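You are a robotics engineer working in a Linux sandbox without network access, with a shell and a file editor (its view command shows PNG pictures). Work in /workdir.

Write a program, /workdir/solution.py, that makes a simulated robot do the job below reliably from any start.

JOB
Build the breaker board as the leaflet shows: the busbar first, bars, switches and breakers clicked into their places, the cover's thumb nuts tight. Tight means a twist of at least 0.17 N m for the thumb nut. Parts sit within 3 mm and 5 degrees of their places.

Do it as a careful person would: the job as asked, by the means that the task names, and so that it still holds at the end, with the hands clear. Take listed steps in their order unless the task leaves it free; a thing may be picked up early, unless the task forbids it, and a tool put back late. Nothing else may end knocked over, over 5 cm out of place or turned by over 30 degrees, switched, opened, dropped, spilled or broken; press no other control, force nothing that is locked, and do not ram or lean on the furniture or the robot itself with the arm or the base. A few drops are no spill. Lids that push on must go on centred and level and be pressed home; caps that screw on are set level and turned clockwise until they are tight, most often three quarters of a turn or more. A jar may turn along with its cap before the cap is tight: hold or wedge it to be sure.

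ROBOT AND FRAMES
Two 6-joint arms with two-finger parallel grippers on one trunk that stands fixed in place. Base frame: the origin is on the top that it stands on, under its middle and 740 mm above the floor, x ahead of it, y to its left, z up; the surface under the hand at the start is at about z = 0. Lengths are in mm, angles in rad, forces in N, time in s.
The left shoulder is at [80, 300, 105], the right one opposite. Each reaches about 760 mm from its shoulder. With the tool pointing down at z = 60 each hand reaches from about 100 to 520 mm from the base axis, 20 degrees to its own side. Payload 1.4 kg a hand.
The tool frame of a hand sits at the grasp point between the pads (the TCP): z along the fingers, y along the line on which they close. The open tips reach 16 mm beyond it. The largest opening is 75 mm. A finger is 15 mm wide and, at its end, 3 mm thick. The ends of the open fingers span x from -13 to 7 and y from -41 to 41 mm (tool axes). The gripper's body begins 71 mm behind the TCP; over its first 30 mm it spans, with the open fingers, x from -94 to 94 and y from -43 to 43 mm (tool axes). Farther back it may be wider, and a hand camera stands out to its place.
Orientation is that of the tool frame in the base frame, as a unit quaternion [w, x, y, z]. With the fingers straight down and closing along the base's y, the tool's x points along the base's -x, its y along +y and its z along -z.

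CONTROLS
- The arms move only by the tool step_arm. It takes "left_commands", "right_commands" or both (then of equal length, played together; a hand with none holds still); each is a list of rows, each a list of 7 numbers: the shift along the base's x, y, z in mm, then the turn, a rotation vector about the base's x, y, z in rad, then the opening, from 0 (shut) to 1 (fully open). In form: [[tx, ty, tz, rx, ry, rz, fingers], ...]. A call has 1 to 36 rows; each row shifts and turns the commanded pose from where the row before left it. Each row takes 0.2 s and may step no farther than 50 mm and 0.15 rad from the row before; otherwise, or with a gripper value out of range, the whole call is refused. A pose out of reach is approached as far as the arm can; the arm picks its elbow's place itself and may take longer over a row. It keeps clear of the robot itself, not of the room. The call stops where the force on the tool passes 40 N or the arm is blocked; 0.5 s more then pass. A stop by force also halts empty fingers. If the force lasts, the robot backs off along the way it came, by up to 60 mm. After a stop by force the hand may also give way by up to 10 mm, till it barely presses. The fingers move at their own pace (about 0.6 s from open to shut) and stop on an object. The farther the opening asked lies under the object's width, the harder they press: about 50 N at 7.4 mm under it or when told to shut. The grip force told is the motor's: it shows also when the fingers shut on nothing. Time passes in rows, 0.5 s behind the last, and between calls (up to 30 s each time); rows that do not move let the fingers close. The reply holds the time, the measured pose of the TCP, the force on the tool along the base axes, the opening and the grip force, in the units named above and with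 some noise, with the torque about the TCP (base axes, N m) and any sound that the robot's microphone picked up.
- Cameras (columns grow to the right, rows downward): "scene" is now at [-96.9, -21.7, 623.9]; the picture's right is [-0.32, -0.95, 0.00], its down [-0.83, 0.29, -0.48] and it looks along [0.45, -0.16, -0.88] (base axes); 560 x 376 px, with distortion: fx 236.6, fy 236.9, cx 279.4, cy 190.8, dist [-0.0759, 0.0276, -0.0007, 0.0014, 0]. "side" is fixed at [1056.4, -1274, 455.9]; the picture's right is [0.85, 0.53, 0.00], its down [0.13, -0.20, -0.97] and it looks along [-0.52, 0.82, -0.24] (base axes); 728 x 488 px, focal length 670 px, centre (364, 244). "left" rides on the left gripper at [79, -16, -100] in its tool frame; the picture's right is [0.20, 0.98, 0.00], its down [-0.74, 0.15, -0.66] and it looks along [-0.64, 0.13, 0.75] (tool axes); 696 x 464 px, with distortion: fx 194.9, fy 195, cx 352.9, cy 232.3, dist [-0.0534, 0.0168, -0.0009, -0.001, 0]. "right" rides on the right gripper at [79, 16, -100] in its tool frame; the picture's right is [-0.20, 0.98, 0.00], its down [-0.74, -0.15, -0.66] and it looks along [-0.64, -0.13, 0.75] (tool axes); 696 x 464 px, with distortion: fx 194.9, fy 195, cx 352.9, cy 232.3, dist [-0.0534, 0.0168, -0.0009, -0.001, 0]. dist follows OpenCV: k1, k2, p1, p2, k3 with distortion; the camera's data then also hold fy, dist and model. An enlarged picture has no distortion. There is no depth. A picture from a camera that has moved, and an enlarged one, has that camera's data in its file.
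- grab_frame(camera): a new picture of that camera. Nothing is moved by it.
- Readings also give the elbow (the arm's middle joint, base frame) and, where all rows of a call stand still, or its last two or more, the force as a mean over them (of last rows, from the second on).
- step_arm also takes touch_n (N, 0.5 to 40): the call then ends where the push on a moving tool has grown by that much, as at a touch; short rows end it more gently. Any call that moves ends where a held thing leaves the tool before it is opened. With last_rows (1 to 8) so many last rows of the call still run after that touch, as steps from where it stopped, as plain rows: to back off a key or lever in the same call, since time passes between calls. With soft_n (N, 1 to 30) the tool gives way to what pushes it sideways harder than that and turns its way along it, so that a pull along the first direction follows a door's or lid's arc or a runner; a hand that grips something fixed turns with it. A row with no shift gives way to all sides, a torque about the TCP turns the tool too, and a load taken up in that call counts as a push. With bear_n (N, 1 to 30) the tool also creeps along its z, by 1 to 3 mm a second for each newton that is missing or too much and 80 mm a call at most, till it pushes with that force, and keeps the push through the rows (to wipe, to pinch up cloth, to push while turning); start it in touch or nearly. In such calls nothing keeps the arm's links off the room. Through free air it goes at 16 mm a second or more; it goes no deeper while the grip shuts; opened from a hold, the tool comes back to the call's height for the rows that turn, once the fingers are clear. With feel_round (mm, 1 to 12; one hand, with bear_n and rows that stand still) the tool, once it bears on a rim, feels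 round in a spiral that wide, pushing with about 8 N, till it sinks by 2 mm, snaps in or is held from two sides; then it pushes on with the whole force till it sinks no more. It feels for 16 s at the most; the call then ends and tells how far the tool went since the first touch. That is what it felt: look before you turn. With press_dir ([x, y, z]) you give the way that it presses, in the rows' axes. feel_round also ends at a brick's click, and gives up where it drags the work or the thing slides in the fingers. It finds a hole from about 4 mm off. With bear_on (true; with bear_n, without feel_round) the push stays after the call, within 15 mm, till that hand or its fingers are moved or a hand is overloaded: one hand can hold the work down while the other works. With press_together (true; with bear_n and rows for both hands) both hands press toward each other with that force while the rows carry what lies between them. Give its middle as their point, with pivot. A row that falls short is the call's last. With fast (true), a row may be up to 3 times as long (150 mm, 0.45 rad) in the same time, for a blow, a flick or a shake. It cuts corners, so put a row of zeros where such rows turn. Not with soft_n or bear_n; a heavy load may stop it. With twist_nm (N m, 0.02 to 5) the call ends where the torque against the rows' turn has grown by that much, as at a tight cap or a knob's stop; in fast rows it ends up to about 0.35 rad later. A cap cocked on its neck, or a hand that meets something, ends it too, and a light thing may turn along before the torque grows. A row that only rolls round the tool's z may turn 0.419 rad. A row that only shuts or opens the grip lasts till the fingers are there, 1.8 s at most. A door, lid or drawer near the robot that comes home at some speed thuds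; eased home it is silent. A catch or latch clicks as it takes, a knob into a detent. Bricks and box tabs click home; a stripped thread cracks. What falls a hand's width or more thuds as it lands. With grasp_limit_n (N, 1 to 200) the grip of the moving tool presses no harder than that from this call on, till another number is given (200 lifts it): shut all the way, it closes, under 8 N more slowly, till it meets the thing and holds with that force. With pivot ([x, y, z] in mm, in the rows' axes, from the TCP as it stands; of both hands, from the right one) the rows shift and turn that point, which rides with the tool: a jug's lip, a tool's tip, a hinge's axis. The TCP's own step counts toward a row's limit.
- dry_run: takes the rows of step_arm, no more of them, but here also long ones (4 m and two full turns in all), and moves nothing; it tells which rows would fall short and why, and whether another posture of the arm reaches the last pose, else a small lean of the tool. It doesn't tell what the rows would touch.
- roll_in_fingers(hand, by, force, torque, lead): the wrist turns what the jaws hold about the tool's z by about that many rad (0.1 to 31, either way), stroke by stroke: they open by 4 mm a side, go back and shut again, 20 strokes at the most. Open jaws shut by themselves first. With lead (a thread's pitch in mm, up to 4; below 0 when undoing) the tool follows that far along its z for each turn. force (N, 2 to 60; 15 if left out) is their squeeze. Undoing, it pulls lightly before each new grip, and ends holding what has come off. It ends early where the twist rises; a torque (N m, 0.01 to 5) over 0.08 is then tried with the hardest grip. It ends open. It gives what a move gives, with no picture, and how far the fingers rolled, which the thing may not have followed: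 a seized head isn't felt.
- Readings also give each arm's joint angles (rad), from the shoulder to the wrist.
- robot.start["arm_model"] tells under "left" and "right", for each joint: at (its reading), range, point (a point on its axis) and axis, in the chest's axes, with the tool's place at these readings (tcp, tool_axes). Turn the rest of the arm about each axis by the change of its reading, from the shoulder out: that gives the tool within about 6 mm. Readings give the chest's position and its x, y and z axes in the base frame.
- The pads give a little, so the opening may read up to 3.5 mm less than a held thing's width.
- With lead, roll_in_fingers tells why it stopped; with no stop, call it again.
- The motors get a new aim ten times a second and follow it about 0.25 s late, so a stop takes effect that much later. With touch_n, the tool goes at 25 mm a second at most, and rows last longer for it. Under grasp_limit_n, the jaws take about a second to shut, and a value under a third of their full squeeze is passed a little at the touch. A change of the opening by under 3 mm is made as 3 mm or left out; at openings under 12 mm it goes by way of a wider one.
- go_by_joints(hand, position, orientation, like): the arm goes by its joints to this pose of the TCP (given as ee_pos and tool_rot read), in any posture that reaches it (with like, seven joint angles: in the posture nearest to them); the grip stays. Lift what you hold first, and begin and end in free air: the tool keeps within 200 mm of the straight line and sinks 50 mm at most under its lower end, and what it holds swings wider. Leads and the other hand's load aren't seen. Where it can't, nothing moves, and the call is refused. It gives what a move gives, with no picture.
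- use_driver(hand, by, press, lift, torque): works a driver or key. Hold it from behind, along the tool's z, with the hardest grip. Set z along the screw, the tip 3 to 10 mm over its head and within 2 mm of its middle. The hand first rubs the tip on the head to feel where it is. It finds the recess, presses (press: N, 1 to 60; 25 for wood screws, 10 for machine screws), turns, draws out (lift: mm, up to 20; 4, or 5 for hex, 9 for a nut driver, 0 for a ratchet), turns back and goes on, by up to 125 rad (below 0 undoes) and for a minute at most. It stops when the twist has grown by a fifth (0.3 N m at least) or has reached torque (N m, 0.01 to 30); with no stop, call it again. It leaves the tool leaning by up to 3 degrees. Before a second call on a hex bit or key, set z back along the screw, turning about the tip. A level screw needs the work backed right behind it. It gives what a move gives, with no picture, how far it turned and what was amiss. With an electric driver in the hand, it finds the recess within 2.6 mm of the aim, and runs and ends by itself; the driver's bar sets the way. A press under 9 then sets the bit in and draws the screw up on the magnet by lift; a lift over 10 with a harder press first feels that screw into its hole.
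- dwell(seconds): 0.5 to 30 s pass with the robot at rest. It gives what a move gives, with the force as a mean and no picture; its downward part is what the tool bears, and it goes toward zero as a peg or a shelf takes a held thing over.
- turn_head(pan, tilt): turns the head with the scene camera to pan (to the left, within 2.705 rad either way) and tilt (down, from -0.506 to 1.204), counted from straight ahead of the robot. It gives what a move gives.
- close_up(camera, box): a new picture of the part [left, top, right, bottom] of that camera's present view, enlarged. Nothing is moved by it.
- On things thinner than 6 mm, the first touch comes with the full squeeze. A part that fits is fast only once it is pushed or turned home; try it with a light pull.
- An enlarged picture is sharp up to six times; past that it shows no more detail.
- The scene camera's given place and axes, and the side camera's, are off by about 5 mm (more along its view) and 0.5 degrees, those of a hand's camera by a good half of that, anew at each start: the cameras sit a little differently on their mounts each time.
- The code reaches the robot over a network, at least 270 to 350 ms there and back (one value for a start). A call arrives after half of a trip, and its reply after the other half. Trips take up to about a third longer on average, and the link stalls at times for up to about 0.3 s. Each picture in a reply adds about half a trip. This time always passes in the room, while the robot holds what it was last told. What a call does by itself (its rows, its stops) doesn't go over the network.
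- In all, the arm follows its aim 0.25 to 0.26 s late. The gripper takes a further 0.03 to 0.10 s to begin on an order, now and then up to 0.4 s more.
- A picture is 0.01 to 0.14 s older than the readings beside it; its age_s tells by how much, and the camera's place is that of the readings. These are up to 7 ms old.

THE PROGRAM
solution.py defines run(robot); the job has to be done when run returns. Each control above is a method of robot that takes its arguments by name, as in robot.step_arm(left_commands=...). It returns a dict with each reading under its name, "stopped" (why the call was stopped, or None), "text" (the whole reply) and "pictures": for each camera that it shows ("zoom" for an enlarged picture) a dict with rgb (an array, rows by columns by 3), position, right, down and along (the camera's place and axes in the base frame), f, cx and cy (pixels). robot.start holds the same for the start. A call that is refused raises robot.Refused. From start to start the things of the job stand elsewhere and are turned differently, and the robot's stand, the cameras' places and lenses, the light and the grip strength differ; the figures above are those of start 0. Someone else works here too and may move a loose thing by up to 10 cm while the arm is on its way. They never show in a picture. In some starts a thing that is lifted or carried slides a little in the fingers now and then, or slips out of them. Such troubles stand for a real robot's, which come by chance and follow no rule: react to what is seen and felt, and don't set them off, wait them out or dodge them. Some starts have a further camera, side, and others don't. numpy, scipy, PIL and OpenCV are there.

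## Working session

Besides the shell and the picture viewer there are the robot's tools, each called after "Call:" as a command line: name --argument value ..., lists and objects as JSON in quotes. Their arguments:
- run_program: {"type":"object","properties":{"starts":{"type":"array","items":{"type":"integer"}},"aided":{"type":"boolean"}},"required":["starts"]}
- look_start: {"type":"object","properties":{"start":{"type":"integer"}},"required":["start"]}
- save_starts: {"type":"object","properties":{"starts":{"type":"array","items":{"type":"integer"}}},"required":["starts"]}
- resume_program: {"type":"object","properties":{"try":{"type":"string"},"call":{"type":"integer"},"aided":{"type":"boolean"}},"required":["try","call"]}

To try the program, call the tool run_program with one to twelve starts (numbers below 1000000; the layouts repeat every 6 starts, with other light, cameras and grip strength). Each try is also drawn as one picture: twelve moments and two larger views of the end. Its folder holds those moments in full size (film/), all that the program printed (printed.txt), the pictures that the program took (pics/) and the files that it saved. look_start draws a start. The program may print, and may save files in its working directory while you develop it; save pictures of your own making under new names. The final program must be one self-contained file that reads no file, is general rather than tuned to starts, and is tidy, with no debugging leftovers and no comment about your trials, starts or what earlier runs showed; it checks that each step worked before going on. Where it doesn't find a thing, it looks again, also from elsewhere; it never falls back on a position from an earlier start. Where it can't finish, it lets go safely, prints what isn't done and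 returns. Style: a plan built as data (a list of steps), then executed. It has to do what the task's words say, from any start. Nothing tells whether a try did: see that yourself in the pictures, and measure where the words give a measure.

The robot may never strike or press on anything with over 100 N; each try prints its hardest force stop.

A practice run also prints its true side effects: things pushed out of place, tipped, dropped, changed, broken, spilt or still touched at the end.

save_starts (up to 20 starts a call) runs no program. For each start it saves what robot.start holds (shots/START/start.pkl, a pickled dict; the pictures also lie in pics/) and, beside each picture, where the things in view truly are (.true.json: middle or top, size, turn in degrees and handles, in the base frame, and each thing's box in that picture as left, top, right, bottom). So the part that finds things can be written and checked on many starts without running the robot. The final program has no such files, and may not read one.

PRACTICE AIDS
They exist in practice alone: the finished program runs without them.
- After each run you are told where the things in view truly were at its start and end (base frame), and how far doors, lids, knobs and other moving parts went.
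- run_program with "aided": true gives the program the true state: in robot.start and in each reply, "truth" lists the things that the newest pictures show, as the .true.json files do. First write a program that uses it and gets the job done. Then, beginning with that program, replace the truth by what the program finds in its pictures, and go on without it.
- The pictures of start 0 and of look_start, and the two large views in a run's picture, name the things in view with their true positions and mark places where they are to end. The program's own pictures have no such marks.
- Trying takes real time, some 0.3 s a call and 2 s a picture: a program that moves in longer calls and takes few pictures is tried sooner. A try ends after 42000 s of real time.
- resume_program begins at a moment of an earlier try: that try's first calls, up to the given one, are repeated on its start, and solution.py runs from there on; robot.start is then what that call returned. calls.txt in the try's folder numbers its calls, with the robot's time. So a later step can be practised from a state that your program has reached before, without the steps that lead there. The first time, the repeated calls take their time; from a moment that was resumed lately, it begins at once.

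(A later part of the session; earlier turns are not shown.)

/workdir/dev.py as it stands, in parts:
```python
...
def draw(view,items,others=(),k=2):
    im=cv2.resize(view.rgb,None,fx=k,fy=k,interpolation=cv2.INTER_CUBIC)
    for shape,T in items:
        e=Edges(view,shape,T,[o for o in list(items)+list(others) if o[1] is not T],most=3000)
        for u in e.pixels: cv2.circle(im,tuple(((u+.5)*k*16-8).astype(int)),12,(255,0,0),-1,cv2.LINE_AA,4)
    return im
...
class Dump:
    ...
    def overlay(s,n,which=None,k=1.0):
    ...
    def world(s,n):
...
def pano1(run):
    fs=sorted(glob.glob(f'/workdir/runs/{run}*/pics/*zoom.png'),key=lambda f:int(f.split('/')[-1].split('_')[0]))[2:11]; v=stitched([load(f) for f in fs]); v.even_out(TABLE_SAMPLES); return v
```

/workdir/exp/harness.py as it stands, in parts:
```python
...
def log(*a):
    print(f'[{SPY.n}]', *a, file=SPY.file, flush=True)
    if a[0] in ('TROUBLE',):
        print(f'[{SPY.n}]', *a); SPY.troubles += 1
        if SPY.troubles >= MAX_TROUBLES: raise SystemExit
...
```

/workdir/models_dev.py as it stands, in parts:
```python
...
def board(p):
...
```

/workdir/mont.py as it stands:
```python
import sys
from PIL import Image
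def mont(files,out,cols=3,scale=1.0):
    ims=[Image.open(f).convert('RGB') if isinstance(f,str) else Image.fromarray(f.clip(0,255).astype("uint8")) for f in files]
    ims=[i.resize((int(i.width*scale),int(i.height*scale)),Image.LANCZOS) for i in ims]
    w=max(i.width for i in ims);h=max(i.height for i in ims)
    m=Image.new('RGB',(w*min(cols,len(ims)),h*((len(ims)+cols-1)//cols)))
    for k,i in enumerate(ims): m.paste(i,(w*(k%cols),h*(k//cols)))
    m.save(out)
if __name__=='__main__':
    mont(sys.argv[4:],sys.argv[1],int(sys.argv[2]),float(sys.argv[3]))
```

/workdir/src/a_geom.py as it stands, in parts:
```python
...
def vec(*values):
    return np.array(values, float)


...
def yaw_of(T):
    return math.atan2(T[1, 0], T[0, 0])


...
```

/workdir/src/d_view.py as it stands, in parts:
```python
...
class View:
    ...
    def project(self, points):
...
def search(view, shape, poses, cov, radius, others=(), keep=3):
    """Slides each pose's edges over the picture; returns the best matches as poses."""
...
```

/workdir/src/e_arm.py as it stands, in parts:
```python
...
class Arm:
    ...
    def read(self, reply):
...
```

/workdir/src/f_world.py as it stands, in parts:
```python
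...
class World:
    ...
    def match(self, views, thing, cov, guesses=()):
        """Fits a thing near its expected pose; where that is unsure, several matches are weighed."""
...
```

View /workdir/pics/t.png

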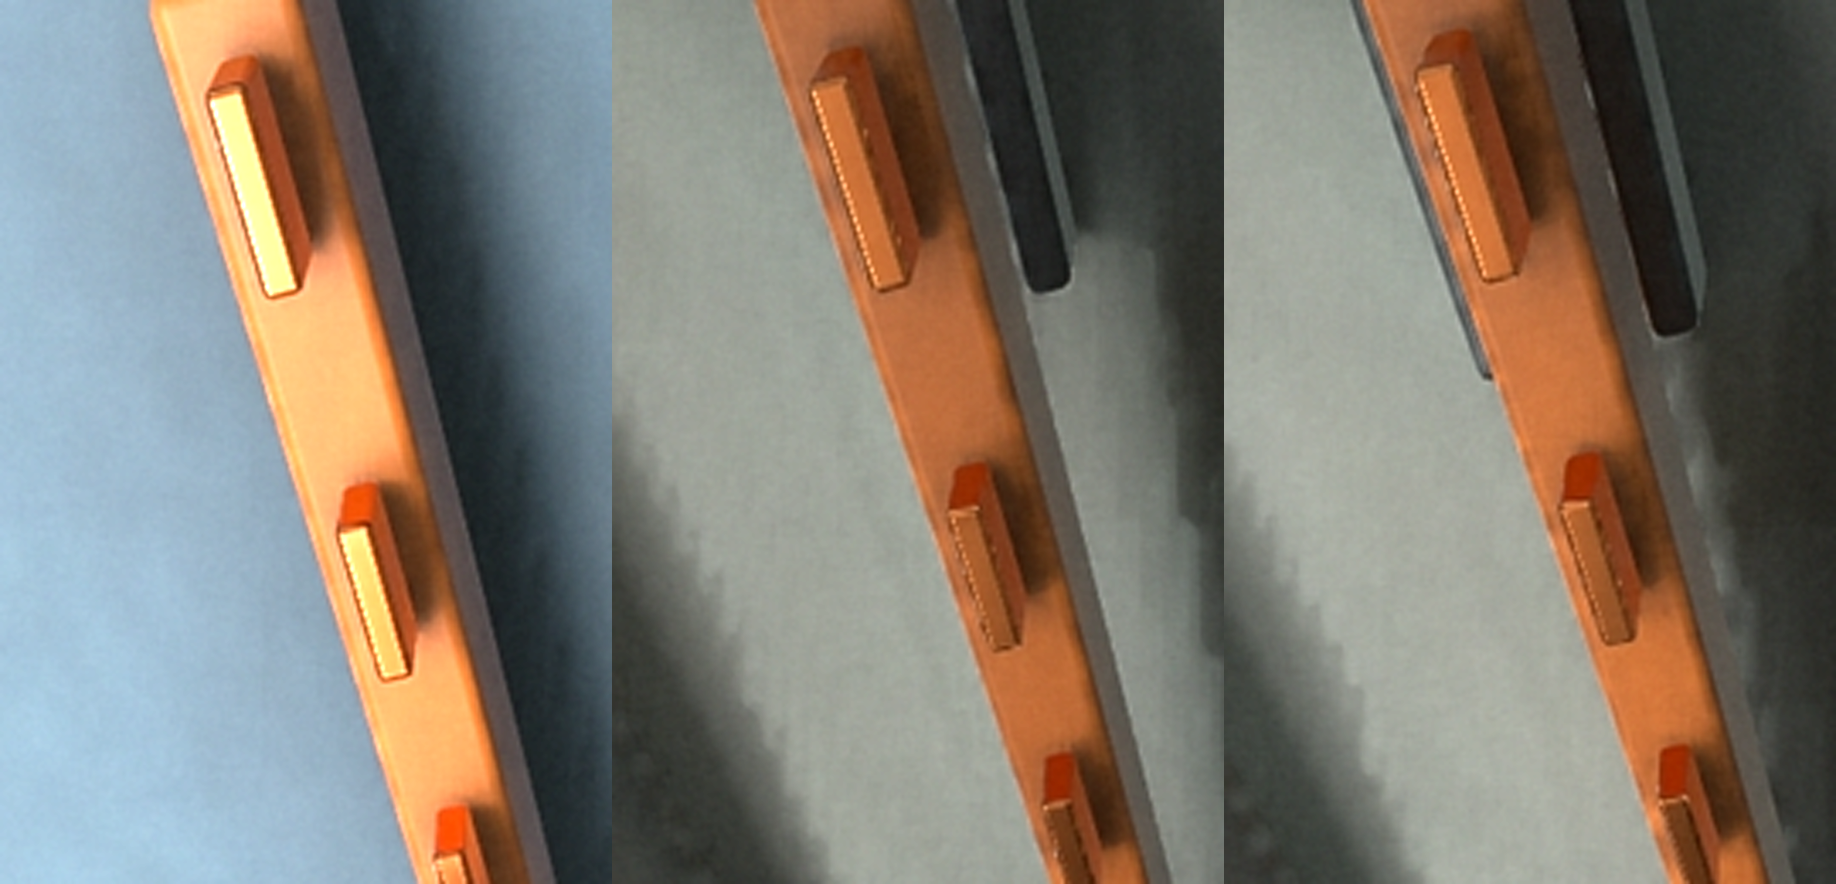

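```bash
cd /workdir && cat > /tmp/b2.py <<'E'
import glob,re
for f in sorted(glob.glob('/workdir/runs/0[34][0-9]_start*/log.txt')):
    if not re.search('030|040|041',f): continue
    tr=None; out=[]
    for l in open(f):
        if 'STEP 1 ' in l: break
        if 'truth comb' in l: tr=re.findall(r'-?\d+\.?\d*',l)[1:]
        if 'dipped' in l and not out or 'dipped' in l: out.append('d'+re.sub(r'\s+',' ',re.search(r'\[([^\]]*)\] \[',l[6:])[1]).strip().split(' ')[2])
        if 'laid' in l: out.append('laid '+re.sub(r'\s+',' ',l.split('laid')[1])[:34].strip()+f' true z{tr[2]} top{tr[-1]}')
    if out: print(f.split('/')[3],' '.join(out)[:200])
E
python3 /tmp/b2.py
```

```text
030_start48 d-0.8 laid [ 1.2 -1.2 -0.8 -4.7 -1. 0.1] 0.7 true z14.0 top24.0
030_start49 d-0.4 laid [ 3.1 -1.5 -1.4 -6.1 -2.2 0.6] 1. true z14.0 top24.0
030_start50 d-1. laid [ 1.6 -0.4 -1.5 -0.7 -1.6 0.4] 0. true z14.0 top25.0
030_start51 d-0.8 laid [ 0.2 -0.8 -0.9 -3.5 -0.4 -0. ] - true z14.0 top24.0
030_start52 d-0.5 laid [ 0.1 -0.3 -0.5 -0.1 -0.2 0.2] -0 true z14.0 top24.0
030_start53 d-0.6 laid [ 0.7 -0.3 -0.7 -0. -0.3 0.1] -0. true z14.0 top24.0
030_start54 d-0.7 laid [ 1. -1.3 -0.7 -4.5 -1.3 0.1] 1.1 true z14.0 top24.0
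030_start55 d-0.5 laid [ 0.6 -0.5 -0.5 -3.8 -0.7 0.2] 0. true z14.0 top24.0
030_start56 d-0.2 laid [ 0. -0.4 -0.7 -0.4 -0.2 0.2] -0. true z14.0 top25.0
030_start57 d-0.6 laid [ 1.1 -0. -0.7 -1.4 -0.4 0.1] -0. true z14.0 top24.0
030_start58 d-0.5 laid [ 0.4 -0.6 -0.5 -1.5 -0.5 0.1] 0. true z14.0 top24.0
030_start59 d-0.6 laid [ 0.6 -1.2 -0.6 -3.6 -1.2 0.2] 1. true z14.0 top24.0
040_start60 d3.4 laid [-0.3 0. 3.7 -0.5 1.8 -0.4] 6.482 true z20.0 top35.0 d2.4 laid [ 0.3 -1.7 2. -5.5 -0.3 0.5] 2.45 true z19.0 top34.0
040_start61 d-0.3 laid [ 1.1 0.1 -0.5 -1.2 0.1 0.2] -0.3 true z14.0 top25.0
040_start62 d-0.6 laid [-0. -0.2 -0.5 -0.3 -0.1 0.2] -0. true z14.0 top24.0
040_start63 d-0.7 laid [ 0.6 -0.1 -0.6 -0.4 -0.2 0.2] -0 true z14.0 top24.0
040_start64 d-0.4 laid [ 1.9 -0.3 -1. -0.3 -1.5 0.4] 1.3 true z14.0 top24.0
040_start65 d-0.3 laid [ 1. -0.1 -0.5 -0.4 0.1 0.1] -0.4 true z14.0 top25.0
040_start66 d-0.9 laid [ 0.3 -0.8 -0.6 -1.6 -0.5 -0.1] 0 true z14.0 top24.0
040_start67 d-0.7 laid [ 1.1 0.1 -0.6 -0.9 0. 0.1] -0.59 true z14.0 top25.0
040_start68 d-0.7 laid [ 1.3 -0.4 -1.2 -0.4 -1.1 0.5] 0. true z14.0 top25.0
040_start69 d-0.6 laid [ 0.4 -0.2 -0.6 -0.2 -0.2 0.1] -0 true z14.0 top25.0
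040_start70 d0.3 laid [ 1.1 -0.1 -0.5 -0.2 -0. 0.1] -0. true z14.0 top24.0
040_start71 d0.2 laid [ 1.7 -1.3 -0.7 -4.4 -0.9 0.2] 0. true z14.0 top25.0
041_start72 d3.1 laid [ 0.7 -2.1 3.2 -7.7 -0.4 0.6] 3.7 true z19.0 top34.0
041_start73 d3.2 laid [ 0.6 -1.8 3. -6.4 -0.4 0.5] 3.58 true z19.0 top34.0 d6.2 laid [ 0.8 -2.9 -2.8 -1.9 0.5 0.8] -2. true z19.0 top35.0
041_start74 d4. laid [-1.9 -1.1 4.1 -3.5 2. -0. ] 7.26 true z19.0 top34.0 d4.2 laid [-1.6 -0.5 4.2 0.3 1.4 0.1] 6.286 true z19.0 top34.0 d4.2 laid [-3. 0.3 4.4 0.9 3.1 -0.1] 9.1993 true z29.0 top42.0 d-0.3 laid [
041_start75 d-0.6 laid [ 0.4 -0. -0.6 -0.9 0.1 -0. ] -0. true z14.0 top24.0
041_start76 d0.6 laid [ 1.5 -0.4 -0.6 1. -0.6 0.2] 0.26 true z14.0 top24.0
041_start77 d0.5 laid [ 2.1 -0.2 -0.8 0.5 -1. 0.2] 0.64 true z14.0 top24.0
041_start78 d0.2 laid [ 1.6 -0.1 -0.7 -0.8 -0.4 0. ] -0 true z14.0 top24.0
041_start79 d-0.8 laid [-0.1 -0.5 -0.7 -0.6 -0.2 0.2] -0 true z14.0 top24.0
041_start80 d3.4 laid [-1.2 -0.6 3.4 -1.4 1.2 0.2] 5.18 true z19.0 top34.0 d3.2 laid [-0.5 -1. 3.3 -2.9 0.2 0.4] 3.610 true z30.0 top43.0 d3.1 laid [-1.2 0.3 2.4 -2.1 -1.8 -0.6] 5.1 true z24.0 top34.0 d-2.8 laid 
041_start81 d-0.5 laid [ 0.8 -0.2 -0.6 -1.6 -0.6 0.1] 0. true z14.0 top24.0
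041_start82 d19.8 d18.7 d21.5 d18.9 d18.8 d18.7 d18.5 d18.8 d20.8 d21.1 d18.1 d18.6
041_start83 d-0.5 laid [ 1.5 -0.6 -0.8 -3.2 -0.9 0.1] 0. true z14.0 top24.0
```

```bash
cd /workdir && ./lg 041 82 0 75 'truth (thumb|yellow|blue|green|red|orange|black|breaker board cover)' | cut -c1-150 | head -70
```

```text
[1] truth comb busbar [410.0, -455.0, 10.0] -76.0 {'tilt': 0, 'foot_top_z': [0.0, 20.0]} 
[1] truth torch [297.0, 410.0, 22.0] -25.0 {'tilt': 0, 'foot_top_z': [0.0, 44.0]} 
[1] truth leaflet [700.0, -44.0, 133.0] -47.0 {'tilt': 0, 'foot_top_z': [0.0, 265.0]} 
[2] mount right 0.57 [77.8 14.4 -96.2] 
[2] travel right [219. -599. 121.] height 0 spare 1 margins [22 22] 
[5] mount left 0.74 [76.5 -13.8 -98.7] 
[16] find leaflet [0.46, 0.15, 0.03] 
[16] find board [0.46, 0.1, 0.07] 
[16] find cover [(0.74, [678.0, -317.0], [-0.0, 0.0, 1.0]), (0.23, [583.0, 20.0], [-0.0, -0.0, 1.0]), (0.16, [178.0, -605.0], [0.0, -0.0, 1.0])] 
[16] find orange safety switch [(0.61, [177.0, -119.0], [-0.0, 0.0, 1.0]), (0.32, [77.0, 125.0], [-0.0, 0.0, 1.0]), (0.04, [399.0, -463.0], [-0.0, -0.
[16] find black main switch [(0.67, [309.0, 112.0], [-0.0, 0.0, 1.0]), (0.18, [122.0, 25.0], [0.0, -0.0, 1.0]), (0.01, [364.0, -414.0], [0.0, 0.0, 1.0
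[16] find red breaker [(0.55, [118.0, 33.0], [-0.0, 0.0, 1.0]), (0.03, [367.0, -369.0], [-0.0, -0.0, 1.0])] 
[16] find yellow breaker [(0.57, [353.0, 38.0], [-0.0, 0.0, 1.0]), (0.56, [68.0, 127.0], [-0.0, 0.0, 1.0])] 
[16] find yellow breaker [(0.56, [68.0, 127.0], [-0.0, 0.0, 1.0])] 
[16] find blue breaker [(0.67, [97.0, -98.0], [-0.0, -0.0, 1.0]), (0.64, [168.0, 10.0], [-0.0, 0.0, 1.0]), (0.17, [414.0, -249.0], [0.0, 0.0, 1.0])] 
[16] find blue breaker [(0.64, [168.0, 10.0], [-0.0, 0.0, 1.0]), (0.17, [414.0, -249.0], [0.0, 0.0, 1.0])] 
[16] find green breaker [(0.62, [218.0, 157.0], [-0.0, 0.0, 1.0]), (0.06, [521.0, -348.0], [-0.0, 0.0, 1.0])] 
[16] find busbar [(0.58, [410.0, -446.0], [0.0, -0.0, 1.0])] 
[16] find blue neutral bar [(0.36, [814.0, -454.0], [-0.0, -0.0, 1.0]), (0.28, [500.0, -314.0], [-0.0, -0.0, 1.0]), (0.0, [647.0, -163.0], [0.0, 0.0, 
[16] find green earth bar [(0.49, [570.0, -389.0], [0.0, -0.0, 1.0]), (0.25, [652.0, -313.0], [0.0, -0.0, 1.0]), (0.01, [689.0, -148.0], [-0.0, -0.0, 
[16] find thumb nut [(0.81, [299.0, -222.0], [-0.0, 0.0, 1.0]), (0.69, [279.0, -66.0], [-0.0, 0.0, 1.0]), (0.41, [794.0, -363.0], [-0.0, 0.0, 1.0])] 
[16] find thumb nut [(0.69, [279.0, -66.0], [-0.0, 0.0, 1.0]), (0.57, [33.0, 44.0], [-0.0, -0.0, 1.0]), (0.41, [794.0, -363.0], [-0.0, 0.0, 1.0])] 
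[16] travel right [413. -143. 126.] height 0 spare 1 margins [22 22] 
[18] match board [(0.2, 338)] [-0.1 14.8 1. 0.3 -0.5 3. ] 
[18] STEP 0 busbar t=53 
[18] MOVE busbar [409.5 -446. ] right cost 0.0 tip [-3. 0. 4.] tilt 10 lean 0 w 7 direct 
[18] travel right [406. -433. 64.] height 0 spare 1 margins [22 22] 
[22] match busbar [(0.36, 902)] [12.5 -18.6 -2.4 -0.8 0.8 0. ] 
[26] match busbar [(0.36, 751)] [-1.2 0.4 -1.1 -0.8 0.5 0. ] 
[28] at grasp [1.2 0.3 0.2 -0. 0.1 -0. ] [-1.1 0.6 0.6] 
[30] truth comb busbar [410.0, -455.0, 32.0] -76.0 {'tilt': 0, 'foot_top_z': [21.0, 43.0]} 
[31] truth comb busbar [409.0, -455.0, 32.0] -76.0 {'tilt': 1, 'foot_top_z': [21.0, 43.0]} 
[33] match busbar [(0.37, 460)] [0.5 0.3 -0.3 -0.1 0.6 -0.1] 
[33] in hand [1.7 -0.1 0.1 -0.2 0.5 -0.1] 6.2 
[33] travel right [383. -164. 64.] height 70 spare 1.0 margins [20. 15.] 
[34] truth comb busbar [395.0, -164.0, 53.0] -46.0 {'tilt': 1, 'foot_top_z': [42.0, 64.0]} 
[37] match board [(0.19, 1180)] [2.2 -6. 3.2 0.3 -0.9 0.3] 
[37] match busbar [(0.32, 479)] [0.1 0.2 0.4 0.2 -0.6 0.2] 
[38] truth comb busbar [395.0, -163.0, 50.0] -45.0 {'tilt': 4, 'foot_top_z': [37.0, 62.0]} 
[41] match board [(0.19, 1165)] [-0.3 -0.8 -0.1 -0.2 0.2 0.1] 
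[41] match busbar [(0.3, 481)] [0.3 0. -0.2 0.3 2. 0.1] 
[42] truth comb busbar [396.0, -163.0, 46.0] -45.0 {'tilt': 5, 'foot_top_z': [30.0, 62.0]} 
[42] lined False [1.2 3.1 26.4 2. 0.4 0.2] 
[45] match board [(0.18, 1201)] [0.3 0.1 -1.2 0. 0.2 -0. ] 
[45] TROUBLE the board is not seen from the hand 
[46] truth comb busbar [394.0, -164.0, 56.0] -46.0 {'tilt': 4, 'foot_top_z': [40.0, 72.0]} 
[46] travel right [393. -315. 47.] height 70 spare 1.0 margins [14. 22.] 
[47] truth comb busbar [404.0, -314.0, 38.0] -31.0 {'tilt': 4, 'foot_top_z': [23.0, 54.0]} 
[50] match busbar [(0.42, 501)] [-1.5 -0.1 0.3 -0.2 4.7 -0.3] 
[51] truth comb busbar [405.0, -317.0, 21.0] -33.0 {'tilt': 2, 'foot_top_z': [8.0, 33.0]} 
[52] truth comb busbar [403.0, -317.0, 11.0] -33.0 {'tilt': 1, 'foot_top_z': [1.0, 22.0]} 
[52] put down [-2.5 -2.8 -3. -0.9 1.1 -0.7] [-0.8 0.2 -0.2] 
[54] truth comb busbar [403.0, -317.0, 10.0] -32.0 {'tilt': 0, 'foot_top_z': [0.0, 20.0]} 
[58] match busbar [(0.37, 927)] [0.1 -0.9 -1. -0.9 0.2 0.2] 
[58] travel right [217. -602. 122.] height 70 spare 1.0 margins [8. 22.] 
[70] find cover [(0.74, [678.0, -317.0], [-0.0, 0.0, 1.0]), (0.24, [583.0, 20.0], [-0.0, -0.0, 1.0]), (0.15, [181.0, -608.0], [-0.0, -0.0, 1.0])] 
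[70] find orange safety switch [(0.62, [177.0, -119.0], [-0.0, 0.0, 1.0]), (0.32, [77.0, 125.0], [-0.0, 0.0, 1.0]), (0.3, [356.0, 29.0], [-0.0, 0.0, 1
[70] find black main switch [(0.67, [309.0, 112.0], [-0.0, 0.0, 1.0]), (0.18, [122.0, 25.0], [0.0, -0.0, 1.0]), (0.13, [700.0, -167.0], [-0.0, 0.0, 1.
[70] find red breaker [(0.56, [118.0, 33.0], [-0.0, 0.0, 1.0])] 
[70] find yellow breaker [(0.58, [353.0, 38.0], [-0.0, 0.0, 1.0]), (0.56, [68.0, 127.0], [-0.0, 0.0, 1.0])] 
[70] find yellow breaker [(0.56, [68.0, 127.0], [-0.0, 0.0, 1.0])] 
[70] find blue breaker [(0.68, [97.0, -98.0], [-0.0, -0.0, 1.0]), (0.64, [168.0, 10.0], [-0.0, 0.0, 1.0]), (0.18, [414.0, -250.0], [0.0, 0.0, 1.0])] 
[70] find blue breaker [(0.64, [168.0, 10.0], [-0.0, 0.0, 1.0]), (0.18, [414.0, -250.0], [0.0, 0.0, 1.0])] 
[70] find green breaker [(0.62, [218.0, 157.0], [-0.0, 0.0, 1.0]), (0.04, [518.0, -333.0], [0.0, -0.0, 1.0])] 
[70] find blue neutral bar [(0.38, [812.0, -455.0], [-0.0, -0.0, 1.0]), (0.28, [500.0, -314.0], [-0.0, -0.0, 1.0]), (0.0, [754.0, -353.0], [-0.0, -0.0
[70] find green earth bar [(0.5, [570.0, -389.0], [0.0, -0.0, 1.0]), (0.01, [680.0, -139.0], [-0.0, -0.0, 1.0]), (0.0, [627.0, 181.0], [-0.0, 0.0, 1.0
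[70] find thumb nut [(0.81, [299.0, -222.0], [-0.0, 0.0, 1.0]), (0.71, [279.0, -66.0], [-0.0, 0.0, 1.0]), (0.36, [793.0, -362.0], [-0.0, 0.0, 1.0])] 
[70] find thumb nut [(0.71, [279.0, -66.0], [-0.0, 0.0, 1.0]), (0.59, [33.0, 44.0], [-0.0, -0.0, 1.0]), (0.36, [793.0, -362.0], [-0.0, 0.0, 1.0])] 
[70] find busbar [(0.45, [404.0, -308.0], [-0.0, 0.0, 1.0])] 
[70] STEP 0 busbar t=121 
```

```bash
cd /workdir && grep -h "find board" runs/04[01]_start*/log.txt | cut -c1-50 | awk '{printf "%s %s %s | ", $4,$5,$6}'; echo; for s in $(seq 60 83); do grep -h -m1 "match board" runs/04[01]_start$s/log.txt | cut -c1-100 | sed "s/^/$s /"; done; cat > /tmp/b3.py <<'E'
exec(open('/workdir/dev.py').read())
D=Dump('041_start82'); w=D.world(16); print(w.board.T[:3,3],np.degrees(yaw_of(w.board.T)))
v=pano1('041_start82'); c=v.project(w.board.T[:3,3]).astype(int)
v.rgb=np.clip(v.rgb,0,255).astype('u1')
im=draw(v,[(w.board.shape,w.board.T)],k=3)[3*(c[1]-140):3*(c[1]+120),3*(c[0]-170):3*(c[0]+170)]
mont([im]+D.overlay(18,[0],1.2),'/workdir/pics/t.png',2)
E
python3 /tmp/b3.py; grep -h "truth.*board\|truth.*base" runs/041_start82/log.txt | head
```

```text
[0.58, 0.12, 0.09, | [0.49, 0.1, 0.08, | [0.55, 0.14, 0.1, | [0.51, 0.15, 0.1, | [0.56, 0.15, 0.14, | [0.61, 0.11, 0.1, | [0.58, 0.13, 0.1, | [0.53, 0.08, 0.05, | [0.59, 0.2, 0.16, | [0.5, 0.13, 0.13, | [0.61, 0.14, 0.11, | [0.53, 0.11, 0.09, | [0.55, 0.12, 0.1, | [0.54, 0.13, 0.12, | [0.52, 0.07, 0.04] | [0.59, 0.09, 0.04] | [0.57, 0.09, 0.07, | [0.57, 0.12, 0.07, | [0.58, 0.11, 0.02] | [0.52, 0.08, 0.07, | [0.51, 0.12, 0.1, | [0.58, 0.07, 0.05, | [0.46, 0.1, 0.07] | [0.58, 0.09, 0.08, | 
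60 [18]    match board [(0.55, 345)] [10.9 -1.1 -1.1 -0.9 -0.  -1.6]
61 [18]    match board [(0.49, 323)] [-5.7  7.7  1.6  2.6  0.3 -1.2]
62 [18]    match board [(0.59, 329)] [ 4.5  8.   0.6  1.  -1.9  0. ]
63 [18]    match board [(0.56, 362)] [  5.1 -10.9  -1.9  -2.3   2.2  -0.6]
64 [18]    match board [(0.63, 330)] [ 8.1  0.7 -0.9 -2.  -0.1  2.2]
65 [18]    match board [(0.51, 344)] [ 6.3 -0.5 -2.8 -2.5  1.9  1.1]
66 [18]    match board [(0.59, 344)] [ 7.6 -6.8 -1.1 -1.3  0.2 -1.4]
67 [18]    match board [(0.62, 318)] [-9.   0.9  1.6  2.4 -0.1 -1.3]
68 [18]    match board [(0.61, 330)] [ 2.9 13.8  1.2  1.1 -1.8  0.3]
69 [18]    match board [(0.62, 342)] [-1.6 -6.  -1.8 -2.   1.8 -0.3]
70 [18]    match board [(0.53, 346)] [10.4 -5.5 -1.1 -1.8 -0.2  2.6]
71 [18]    match board [(0.58, 332)] [ 3.9 -2.2 -1.5 -2.5  1.8  1.3]
72 [18]    match board [(0.63, 319)] [-3.5 -0.7 -1.6 -1.2  0.4 -1.7]
73 [18]    match board [(0.62, 332)] [ 3.6 12.1  1.7  2.2  0.1 -1.2]
74 [18]    match board [(0.55, 319)] [ 3.7  5.6  1.   1.1 -2.   0.6]
75 [18]    match board [(0.59, 341)] [ 1.1 -1.2 -1.8 -1.9  1.9 -0.8]
76 [18]    match board [(0.56, 347)] [-2.3 -4.2 -1.5 -1.9  0.1  2.8]
77 [18]    match board [(0.54, 339)] [ 9.5 -1.4 -1.8 -2.6  1.4  0.9]
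78 [18]    match board [(0.67, 326)] [-4.  -2.8 -1.1 -1.3  0.2 -1.7]
79 [18]    match board [(0.63, 313)] [-7.7 11.   1.8  2.4  0.  -0.8]
80 [18]    match board [(0.59, 326)] [-9.8  0.9 -0.1  0.9 -2.   0.8]
81 [18]    match board [(0.62, 336)] [-5.7 -4.4 -1.7 -2.2  1.9 -0.7]
82 [18]    match board [(0.2, 338)] [-0.1 14.8  1.   0.3 -0.5  3. ]
83 [18]    match board [(0.64, 345)] [ 5.9 -1.6 -2.2 -2.7  1.8  1. ]
[ 414.48 -144.23    0.  ] -45.65767686011748
[1]       truth breaker board cover [675.0, -326.0, 41.0] -45.0 {'tilt': 0, 'foot_top_z': [0.0, 82.0]}
```

View /workdir/pics/t.png

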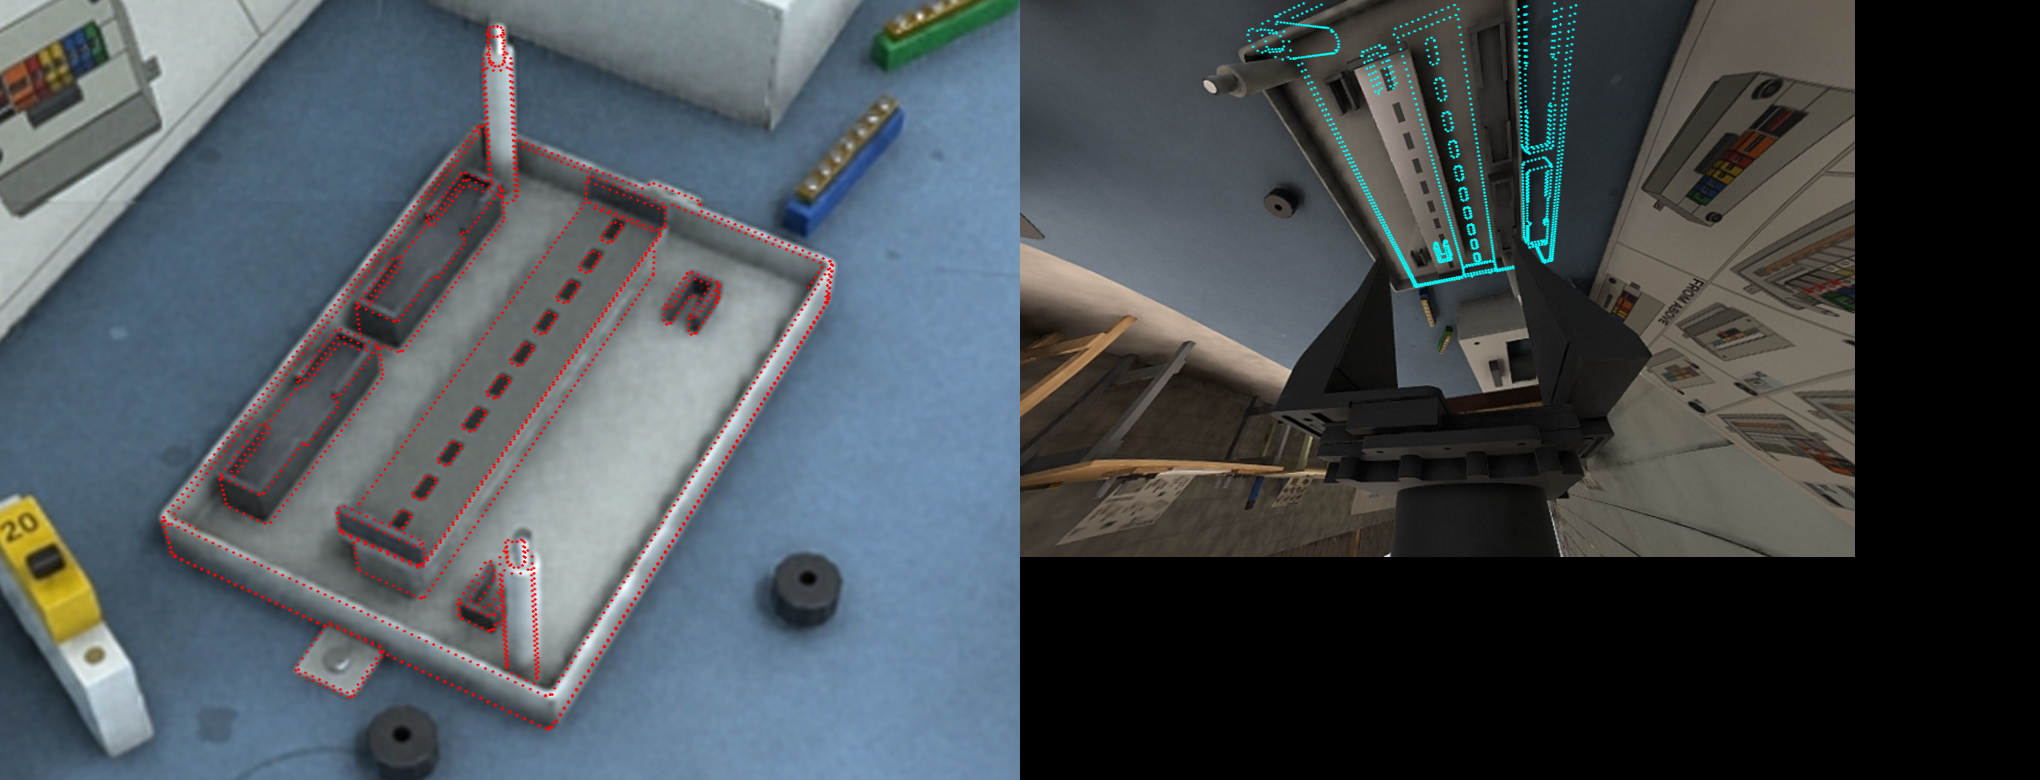

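```bash
cd /workdir && cat > /tmp/b4.py <<'E'
import glob,re,collections,numpy as np
S=collections.defaultdict(list)
for f in sorted(glob.glob('/workdir/runs/04[01]_start*/log.txt')):
    if 'start82' in f: continue
    step=-1
    for l in open(f):
        m=re.search(r'STEP (\d+)',l)
        if m: step=int(m[1])
        m=re.match(r'\[(\d+)\] +match (.*?) \[\((\d\.\d+), (\d+)',l)
        if m: S[(m[2],step if m[2]=='board' else 0)].append((float(m[3]),f.split('/')[3][-2:]+'@'+m[1]))
for k in sorted(S):
    v=np.array([a for a,b in S[k]]); print(k,len(v),np.percentile(v,[2,10,50,90]).round(2),sorted(S[k])[:4])
E
python3 /tmp/b4.py
```

```text
('black main switch', 0) 950 [0.55 0.56 0.61 0.76] [(0.53, '60@258'), (0.54, '72@1811'), (0.54, '73@1081'), (0.54, '73@1144')]
('blue breaker', 0) 504 [0.42 0.48 0.6  0.74] [(0.34, '63@641'), (0.37, '61@573'), (0.38, '61@543'), (0.38, '68@615')]
('blue neutral bar', 0) 188 [0.25 0.28 0.34 0.39] [(0.24, '69@72'), (0.24, '81@71'), (0.25, '61@126'), (0.25, '74@218')]
('board', -1) 23 [0.5  0.53 0.59 0.63] [(0.49, '61@18'), (0.51, '65@18'), (0.53, '70@18'), (0.54, '77@18')]
('board', 0) 176 [0.66 0.68 0.72 0.75] [(0.64, '65@46'), (0.65, '65@78'), (0.66, '65@42'), (0.66, '65@58')]
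('board', 1) 115 [0.5  0.55 0.59 0.64] [(0.48, '65@126'), (0.5, '61@118'), (0.5, '61@126'), (0.5, '77@122')]
('board', 2) 116 [0.55 0.58 0.65 0.7 ] [(0.54, '61@173'), (0.55, '61@165'), (0.55, '79@155'), (0.56, '61@150')]
('board', 3) 762 [0.53 0.54 0.56 0.59] [(0.48, '61@213'), (0.49, '74@316'), (0.5, '72@1790'), (0.51, '61@190')]
('board', 4) 100 [0.53 0.57 0.61 0.65] [(0.53, '61@235'), (0.53, '61@265'), (0.53, '65@265'), (0.54, '65@304')]
('board', 5) 111 [0.53 0.57 0.61 0.64] [(0.51, '61@411'), (0.52, '61@382'), (0.53, '65@365'), (0.54, '68@342')]
('board', 6) 100 [0.52 0.55 0.6  0.63] [(0.51, '61@426'), (0.52, '61@450'), (0.52, '65@440'), (0.53, '65@430')]
('board', 7) 95 [0.51 0.53 0.58 0.62] [(0.48, '61@498'), (0.49, '61@522'), (0.51, '65@514'), (0.52, '61@501')]
('board', 8) 95 [0.49 0.52 0.55 0.58] [(0.47, '61@540'), (0.49, '61@573'), (0.49, '65@561'), (0.49, '65@589')]
('board', 9) 95 [0.46 0.49 0.54 0.56] [(0.44, '61@591'), (0.45, '61@625'), (0.46, '61@604'), (0.47, '65@663')]
('board', 10) 133 [0.45 0.48 0.53 0.55] [(0.45, '61@670'), (0.45, '61@680'), (0.45, '61@708'), (0.45, '65@776')]
('board', 11) 168 [0.25 0.31 0.4  0.46] [(0.24, '61@731'), (0.24, '63@873'), (0.24, '65@856'), (0.24, '65@862')]
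('board', 12) 120 [0.28 0.32 0.37 0.42] [(0.26, '63@1062'), (0.28, '61@940'), (0.28, '68@974'), (0.28, '69@1072')]
('board', 13) 190 [0.25 0.28 0.34 0.41] [(0.24, '61@1148'), (0.24, '68@1060'), (0.25, '61@1069'), (0.25, '70@1253')]
('busbar', 0) 245 [0.26 0.28 0.32 0.38] [(0.25, '73@119'), (0.26, '61@74'), (0.26, '69@22'), (0.26, '74@161')]
('cover', 0) 653 [0.53 0.62 0.74 0.88] [(0.42, '65@800'), (0.46, '60@106'), (0.46, '71@835'), (0.5, '65@785')]
('green breaker', 0) 340 [0.53 0.57 0.67 0.8 ] [(0.43, '69@355'), (0.47, '65@740'), (0.48, '68@388'), (0.5, '61@176')]
('green earth bar', 0) 247 [0.22 0.3  0.36 0.43] [(0.01, '81@170'), (0.12, '77@175'), (0.13, '77@179'), (0.15, '83@181')]
('orange safety switch', 0) 178 [0.5  0.52 0.6  0.74] [(0.46, '65@304'), (0.47, '61@265'), (0.48, '65@294'), (0.49, '60@302')]
('red breaker', 0) 276 [0.41 0.48 0.58 0.76] [(0.04, '66@497'), (0.12, '66@358'), (0.28, '67@446'), (0.37, '66@660')]
('thumb nut', 0) 447 [0.5  0.56 0.67 0.85] [(0.1, '61@822'), (0.49, '61@877'), (0.49, '63@1174'), (0.49, '70@1146')]
('yellow breaker', 0) 478 [0.42 0.5  0.59 0.74] [(0.29, '68@492'), (0.33, '68@542'), (0.36, '63@400'), (0.38, '61@450')]
```

```bash
cd /workdir && ./lg 041 81 100 330 'find (cover|orange|black|red|yellow|blue|green br|thumb|busbar)|truth (thumb|yellow|blue|green br|red|orange|black|comb)|press|lined|match board' | cut -c1-170 | head -70
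```

```text
[111] match blue neutral bar [(0.33, 724)] [-0.3 -0.2 0.2 -0.7 0.1 0. ] 
[111] dipped [-0.4 0.2 3.2 -1.4 0.4 0.1] [-2.9 -1.5 4.9] 
[113] ! step_arm None ['heard: snap'] 
[118] match blue neutral bar [(0.31, 888)] [0.5 -0.2 0.9 -0.3 -0.3 0.1] 
[118] seated blue neutral bar [0.4 -0.2 0.9 -0.3 -0.3 0.1] 
[118] STEP 2 green earth bar t=187 
[118] MOVE cover [703.8 -306.5] right cost 18.9 tip [-24. -48. 68.] tilt 54 lean 0 w 14 [400. -440.] 
[118] travel right [621. -277. 104.] height 145 spare 1.0 margins [11. 12.] 
[124] match cover [(0.65, 1209)] [1.9 1.9 2. 0.6 -0.5 0.1] 
[131] match cover [(0.63, 1144)] [-0.2 -0.4 -1. -0.1 0.1 -0.1] 
[140] at grasp [-1.1 1.1 -0.3 -0.1 -1.1 -0.1] [-1.5 -1. 1.8] 
[141] truth breaker board cover [701.0, -302.0, 41.0] -53.0 {'tilt': 0, 'foot_top_z': [0.0, 82.0]} 
[142] truth breaker board cover [694.0, -302.0, 46.0] -52.0 {'tilt': 2, 'foot_top_z': [0.0, 91.0]} 
[145] match cover [(0.62, 534)] [0.7 0.5 -0. -0. -0.1 0.5] 
[145] in hand [-1.4 0.1 -1.7 -0.1 1.1 0.5] 13.7 
[145] travel right [368. -491. 106.] height 145 spare 0.2 margins [2. 22.] 
[146] truth breaker board cover [384.0, -434.0, 51.0] 4.0 {'tilt': 4, 'foot_top_z': [1.0, 100.0]} 
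[146] truth green earth bar [543.0, -483.0, 10.0] -22.0 {'tilt': 0, 'foot_top_z': [0.0, 19.0]} 
[148] truth breaker board cover [384.0, -434.0, 50.0] 4.0 {'tilt': 4, 'foot_top_z': [1.0, 100.0]} 
[151] match cover [(0.65, 704)] [-0.4 0.7 -3.6 -0.4 -0.2 -0.5] 
[152] truth breaker board cover [394.0, -437.0, 45.0] 6.0 {'tilt': 1, 'foot_top_z': [1.0, 88.0]} 
[152] truth green earth bar [554.0, -483.0, 10.0] -26.0 {'tilt': 0, 'foot_top_z': [0.0, 19.0]} 
[153] truth breaker board cover [397.0, -438.0, 43.0] 6.0 {'tilt': 1, 'foot_top_z': [0.0, 85.0]} 
[153] truth green earth bar [557.0, -483.0, 10.0] -28.0 {'tilt': 0, 'foot_top_z': [0.0, 19.0]} 
[154] truth breaker board cover [400.0, -439.0, 42.0] 6.0 {'tilt': 0, 'foot_top_z': [0.0, 83.0]} 
[154] truth green earth bar [559.0, -483.0, 10.0] -29.0 {'tilt': 0, 'foot_top_z': [0.0, 19.0]} 
[155] truth breaker board cover [401.0, -440.0, 41.0] 6.0 {'tilt': 0, 'foot_top_z': [0.0, 82.0]} 
[155] truth green earth bar [561.0, -483.0, 10.0] -31.0 {'tilt': 0, 'foot_top_z': [0.0, 19.0]} 
[157] truth breaker board cover [402.0, -440.0, 41.0] 6.0 {'tilt': 0, 'foot_top_z': [0.0, 82.0]} 
[157] put down [6.9 -4.8 0.4 -0.1 -0.5 0.4] [-1.6 1.2 1.7] 
[167] match cover [(0.64, 1208)] [-0.6 -0.3 -0.2 0. 0.3 0.1] 
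[167] MOVE green earth bar [744.2 -340.8] right cost 36.4 tip [-26. 0. 7.] tilt 46 lean 22 w 12 [400. -590.] 
[167] travel right [690. -299. 49.] height 120 spare 1.0 margins [17. 22.] 
[170] match green earth bar [(0.01, 762)] [-14.6 0.4 -6.7 -0.2 0.8 0.2] 
[170] TROUBLE the green earth bar is not where it was 
[172] travel right [216. -613. 122.] height 120 spare 0.6 margins [22 22] 
[184] find green earth bar [(0.01, [443.0, -300.0], [0.0, 0.0, 1.0]), (0.0, [582.0, 296.0], [0.0, -0.0, 1.0]), (0.0, [429.0, 145.0], [0.0, -0.0, 1.0])] 
[195] find green earth bar [(0.01, [504.0, 202.0], [-0.0, 0.0, 1.0]), (0.0, [423.0, 142.0], [-0.0, -0.0, 1.0]), (0.0, [469.0, -353.0], [0.0, -0.0, 1.0])] 
[206] find green earth bar [(0.01, [448.0, -299.0], [0.0, 0.0, 1.0]), (0.01, [427.0, 148.0], [-0.0, 0.0, 1.0]), (0.0, [574.0, 259.0], [-0.0, -0.0, 1.0])] 
[206] STEP 2 green earth bar t=330 
[206] TROUBLE no green earth bar is in sight 
[217] find green earth bar [(0.02, [450.0, -291.0], [-0.0, 0.0, 1.0]), (0.01, [549.0, 245.0], [0.0, 0.0, 1.0]), (0.0, [417.0, 146.0], [-0.0, 0.0, 1.0])] 
[228] find green earth bar [(0.01, [534.0, 232.0], [0.0, 0.0, 1.0]), (0.0, [424.0, 142.0], [-0.0, -0.0, 1.0]), (0.0, [472.0, -353.0], [0.0, -0.0, 1.0])] 
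[239] find green earth bar [(0.01, [445.0, -299.0], [-0.0, 0.0, 1.0]), (0.01, [428.0, 149.0], [-0.0, -0.0, 1.0]), (0.01, [441.0, -308.0], [-0.0, -0.0, 1.0])] 
[239] STEP 2 green earth bar t=384 
[239] TROUBLE no green earth bar is in sight 
[250] find green earth bar [(0.02, [451.0, -291.0], [-0.0, 0.0, 1.0]), (0.0, [551.0, 278.0], [-0.0, -0.0, 1.0]), (0.0, [332.0, -372.0], [0.0, -0.0, 1.0])] 
[261] find green earth bar [(0.01, [504.0, 202.0], [-0.0, 0.0, 1.0]), (0.0, [329.0, -369.0], [0.0, -0.0, 1.0]), (0.0, [415.0, 145.0], [-0.0, -0.0, 1.0])] 
[272] find green earth bar [(0.02, [452.0, -297.0], [0.0, 0.0, 1.0]), (0.01, [428.0, 149.0], [-0.0, 0.0, 1.0]), (0.0, [441.0, -309.0], [-0.0, -0.0, 1.0])] 
[272] STEP 2 green earth bar t=438 
[272] TROUBLE no green earth bar is in sight 
[283] find green earth bar [(0.01, [449.0, -291.0], [-0.0, 0.0, 1.0]), (0.0, [560.0, 294.0], [0.0, -0.0, 1.0]), (0.0, [416.0, 143.0], [-0.0, 0.0, 1.0])] 
[294] find green earth bar [(0.01, [535.0, 233.0], [0.0, 0.0, 1.0]), (0.0, [478.0, -352.0], [0.0, -0.0, 1.0]), (0.0, [306.0, -354.0], [0.0, -0.0, 1.0])] 
[305] find green earth bar [(0.02, [450.0, -298.0], [0.0, 0.0, 1.0]), (0.01, [439.0, -307.0], [0.0, 0.0, 1.0]), (0.0, [428.0, 149.0], [-0.0, 0.0, 1.0])] 
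[305] STEP 2 green earth bar t=491 
[305] TROUBLE no green earth bar is in sight 
[316] find green earth bar [(0.02, [450.0, -291.0], [-0.0, 0.0, 1.0]), (0.01, [543.0, 238.0], [0.0, -0.0, 1.0]), (0.0, [420.0, 146.0], [-0.0, -0.0, 1.0])] 
[327] find green earth bar [(0.01, [542.0, 240.0], [0.0, 0.0, 1.0]), (0.0, [470.0, -353.0], [0.0, -0.0, 1.0]), (0.0, [414.0, 145.0], [-0.0, -0.0, 1.0])] 
```

```bash
cd /workdir && grep -h "truth green earth\|find green earth" runs/041_start81/log.txt | head -3 | cut -c1-220; grep -h "find green earth\|find blue neu" runs/04[01]_start*/log.txt | grep "^\[16\]" | cut -c1-150 | sed 's/\[-\?0.0, -\?0.0, 1.0\]//g' | awk '{$1="";$2="";$4="";$5="";print}' | paste - - | cut -c1-200; cat > /tmp/b5.py <<'E'
exec(open('/workdir/dev.py').read())
v=pano1('041_start81'); v.rgb=np.clip(v.rgb,0,255).astype('u1')
c=v.project(vec(640,-400,0)).astype(int); print(c,v.rgb.shape)
im=cv2.resize(v.rgb[max(0,c[1]-170):c[1]+190,c[0]-260:c[0]+260],None,fx=2,fy=2,interpolation=cv2.INTER_CUBIC)
mont([im],'/workdir/pics/t.png',1)
E
python3 /tmp/b5.py
```

```text
[1]       truth green earth bar [575.0, -491.0, 10.0] -14.0 {'tilt': 0, 'foot_top_z': [0.0, 19.0]}
[16] find green earth bar [(0.37, [744.0, -341.0], [0.0, 0.0, 1.0]), (0.27, [584.0, -500.0], [0.0, 0.0, 1.0]), (0.01, [710.0, -128.0], [0.0, 0.0, 1.0])]
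[146]       truth green earth bar [543.0, -483.0, 10.0] -22.0 {'tilt': 0, 'foot_top_z': [0.0, 19.0]}
  blue   [(0.35, [485.0, -329.0], ), (0.0, [590.0, -153.0], ), (0.0, [850.0, -561.0], [0.0, -0.0, 1.	  green   [(0.28, [587.0, -412.0], ), (0.0, [290.0, 155.0], ), (0.0, [586.0, -158.0], [-0.0, -0.0, 
  blue   [(0.15, [474.0, -401.0], ), (0.02, [746.0, -236.0], ), (0.01, [633.0, -152.0], [0.0, 0.0,	  green   [(0.21, [541.0, -515.0], ), (0.01, [521.0, 137.0], ), (0.0, [713.0, -363.0],
  blue   [(0.13, [429.0, -335.0], ), (0.01, [473.0, 184.0], ), (0.0, [746.0, -357.0], [0.0, -0.0, 1.	  green   [(0.39, [555.0, -444.0], ), (0.01, [487.0, 197.0], ), (0.0, [523.0, -203.0],
  blue   [(0.38, [507.0, -321.0], ), (0.01, [700.0, -119.0], ), (0.0, [764.0, -315.0], [-0.0, 0.0,	  green   [(0.29, [576.0, -486.0], ), (0.02, [523.0, 84.0], ), (0.01, [782.0, -336.0], [-0.0, -0.0, 1
  blue   [(0.32, [488.0, -319.0], ), (0.0, [647.0, -169.0], ), (0.0, [741.0, -351.0], [0.0, -0.0, 1.	  green   [(0.45, [558.0, -392.0], ), (0.01, [666.0, -155.0], ), (0.0, [594.0, 164.0], [-0.0, 0.0, 
  blue   [(0.26, [492.0, -353.0], ), (0.0, [736.0, -397.0], ), (0.0, [642.0, -206.0], [0.0, 0.0, 1.0	  green   [(0.4, [584.0, -448.0], ), (0.01, [620.0, 90.0], ), (0.01, [687.0, -205.0], [0.0, -0.0, 1
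  blue   [(0.35, [491.0, -328.0], ), (0.01, [670.0, -118.0], ), (0.0, [740.0, -329.0], [0.0, -0.0,	  green   [(0.27, [592.0, -411.0], ), (0.01, [671.0, -118.0], ), (0.01, [479.0, 171.0], [0.0, -0.0, 1
  blue   [(0.28, [485.0, -402.0], ), (0.1, [820.0, -450.0], ), (0.01, [660.0, -150.0], [-0.0, -0.0,	  green   [(0.3, [553.0, -518.0], ), (0.09, [643.0, -342.0], ), (0.01, [672.0, -163.0], [0.0, -0.0, 
  blue   [(0.17, [425.0, -342.0], ), (0.0, [445.0, 161.0], ), (0.0, [732.0, -363.0], [-0.0, -0.0, 1.	  green   [(0.39, [552.0, -451.0], ), (0.01, [463.0, 171.0], ), (0.0, [727.0, -367.0],
  blue   [(0.33, [510.0, -329.0], ), (0.01, [703.0, -131.0], ), (0.0, [412.0, 192.0], [-0.0, 0.0, 1	  green   [(0.26, [580.0, -494.0], ), (0.0, [777.0, -350.0], ), (0.0, [697.0, -160.0], [0.0, -0.0, 1
  blue   [(0.39, [492.0, -315.0], ), (0.0, [594.0, 181.0], ), (0.0, [749.0, -348.0], [-0.0, -0.0, 1	  green   [(0.5, [563.0, -388.0], ), (0.01, [663.0, -168.0], ), (0.0, [747.0, -353.0], [0.0, -0.0, 1
  blue   [(0.21, [494.0, -354.0], ), (0.0, [739.0, -397.0], )]	  green   [(0.37, [586.0, -449.0], ), (0.01, [624.0, 85.0], ), (0.01, [695.0, -209.0], [0.0, -0.0, 1.
  blue   [(0.33, [497.0, -340.0], ), (0.05, [736.0, -176.0], ), (0.01, [647.0, -110.0], [-0.0, -0.0	  green   [(0.27, [600.0, -423.0], ), (0.05, [736.0, -175.0], ), (0.01, [551.0, 222.0], [0.0, -0.0, 
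  blue   [(0.22, [462.0, -396.0], ), (0.03, [731.0, -234.0], ), (0.0, [549.0, 207.0], [-0.0, -0.0, 1	  green   [(0.28, [527.0, -509.0], ), (0.01, [633.0, -155.0], ), (0.0, [578.0, 214.0], [-0.0, -0.0,
  blue   [(0.12, [430.0, -337.0], ), (0.01, [673.0, -133.0], ), (0.0, [543.0, 266.0], [-0.0, -0.0,	  green   [(0.34, [557.0, -449.0], ), (0.01, [527.0, -204.0], ), (0.01, [549.0, 258.0], [-0.0, -0.0,
  blue   [(0.37, [502.0, -328.0], ), (0.0, [547.0, 267.0], ), (0.0, [678.0, -138.0], [-0.0, 0.0, 1.0	  green   [(0.31, [571.0, -492.0], ), (0.01, [708.0, -134.0], ), (0.0, [560.0, 294.0], )
  blue   [(0.36, [499.0, -324.0], ), (0.0, [528.0, -205.0], ), (0.0, [641.0, -174.0], [0.0, 0.0, 1.	  green   [(0.48, [570.0, -398.0], ), (0.0, [604.0, 162.0], ), (0.0, [758.0, -357.0],
  blue   [(0.25, [489.0, -349.0], ), (0.0, [730.0, -391.0], ), (0.0, [629.0, -203.0], [-0.0, 0.0, 1.0	  green   [(0.38, [581.0, -443.0], ), (0.01, [669.0, -179.0], ), (0.01, [658.0, 87.0],
  blue   [(0.33, [500.0, -342.0], ), (0.07, [743.0, -176.0], ), (0.0, [537.0, 243.0], [-0.0, -0.0,	  green   [(0.28, [604.0, -426.0], ), (0.0, [545.0, 237.0], ), (0.0, [776.0, -366.0], [0.0, -0.0, 1.0
  blue   [(0.15, [475.0, -408.0], ), (0.0, [559.0, 182.0], ), (0.0, [717.0, -386.0], [-0.0, 0.0, 1.0	  green   [(0.24, [542.0, -524.0], ), (0.24, [623.0, -340.0], ), (0.18, [659.0, -372.0], [0.0, 0.0,
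  blue   [(0.37, [676.0, -319.0], ), (0.21, [796.0, -277.0], ), (0.11, [753.0, -224.0], [0.0, 0.0, 1.	  green   [(0.8, [685.0, -329.0], ), (0.39, [718.0, -370.0], ), (0.37, [573.0, -461.0],
  blue   [(0.39, [513.0, -333.0], ), (0.24, [702.0, -287.0], ), (0.0, [550.0, 278.0], [-0.0, 0.0, 1	  green   [(0.37, [744.0, -341.0], ), (0.27, [584.0, -500.0], ), (0.01, [710.0, -128.0],
  blue   [(0.36, [814.0, -454.0], ), (0.28, [500.0, -314.0], ), (0.0, [647.0, -163.0], [0.0, 0.0,	  green   [(0.49, [570.0, -389.0], ), (0.25, [652.0, -313.0], ), (0.01, [689.0, -148.0], [-0.0, -0.0,
  blue   [(0.29, [490.0, -350.0], ), (0.0, [724.0, -395.0], ), (0.0, [637.0, -197.0], [-0.0, -0.0, 1.	  green   [(0.4, [580.0, -444.0], ), (0.01, [669.0, 82.0], ), (0.0, [638.0, 118.0], )]
[941 199] (1089, 1622, 3)
```

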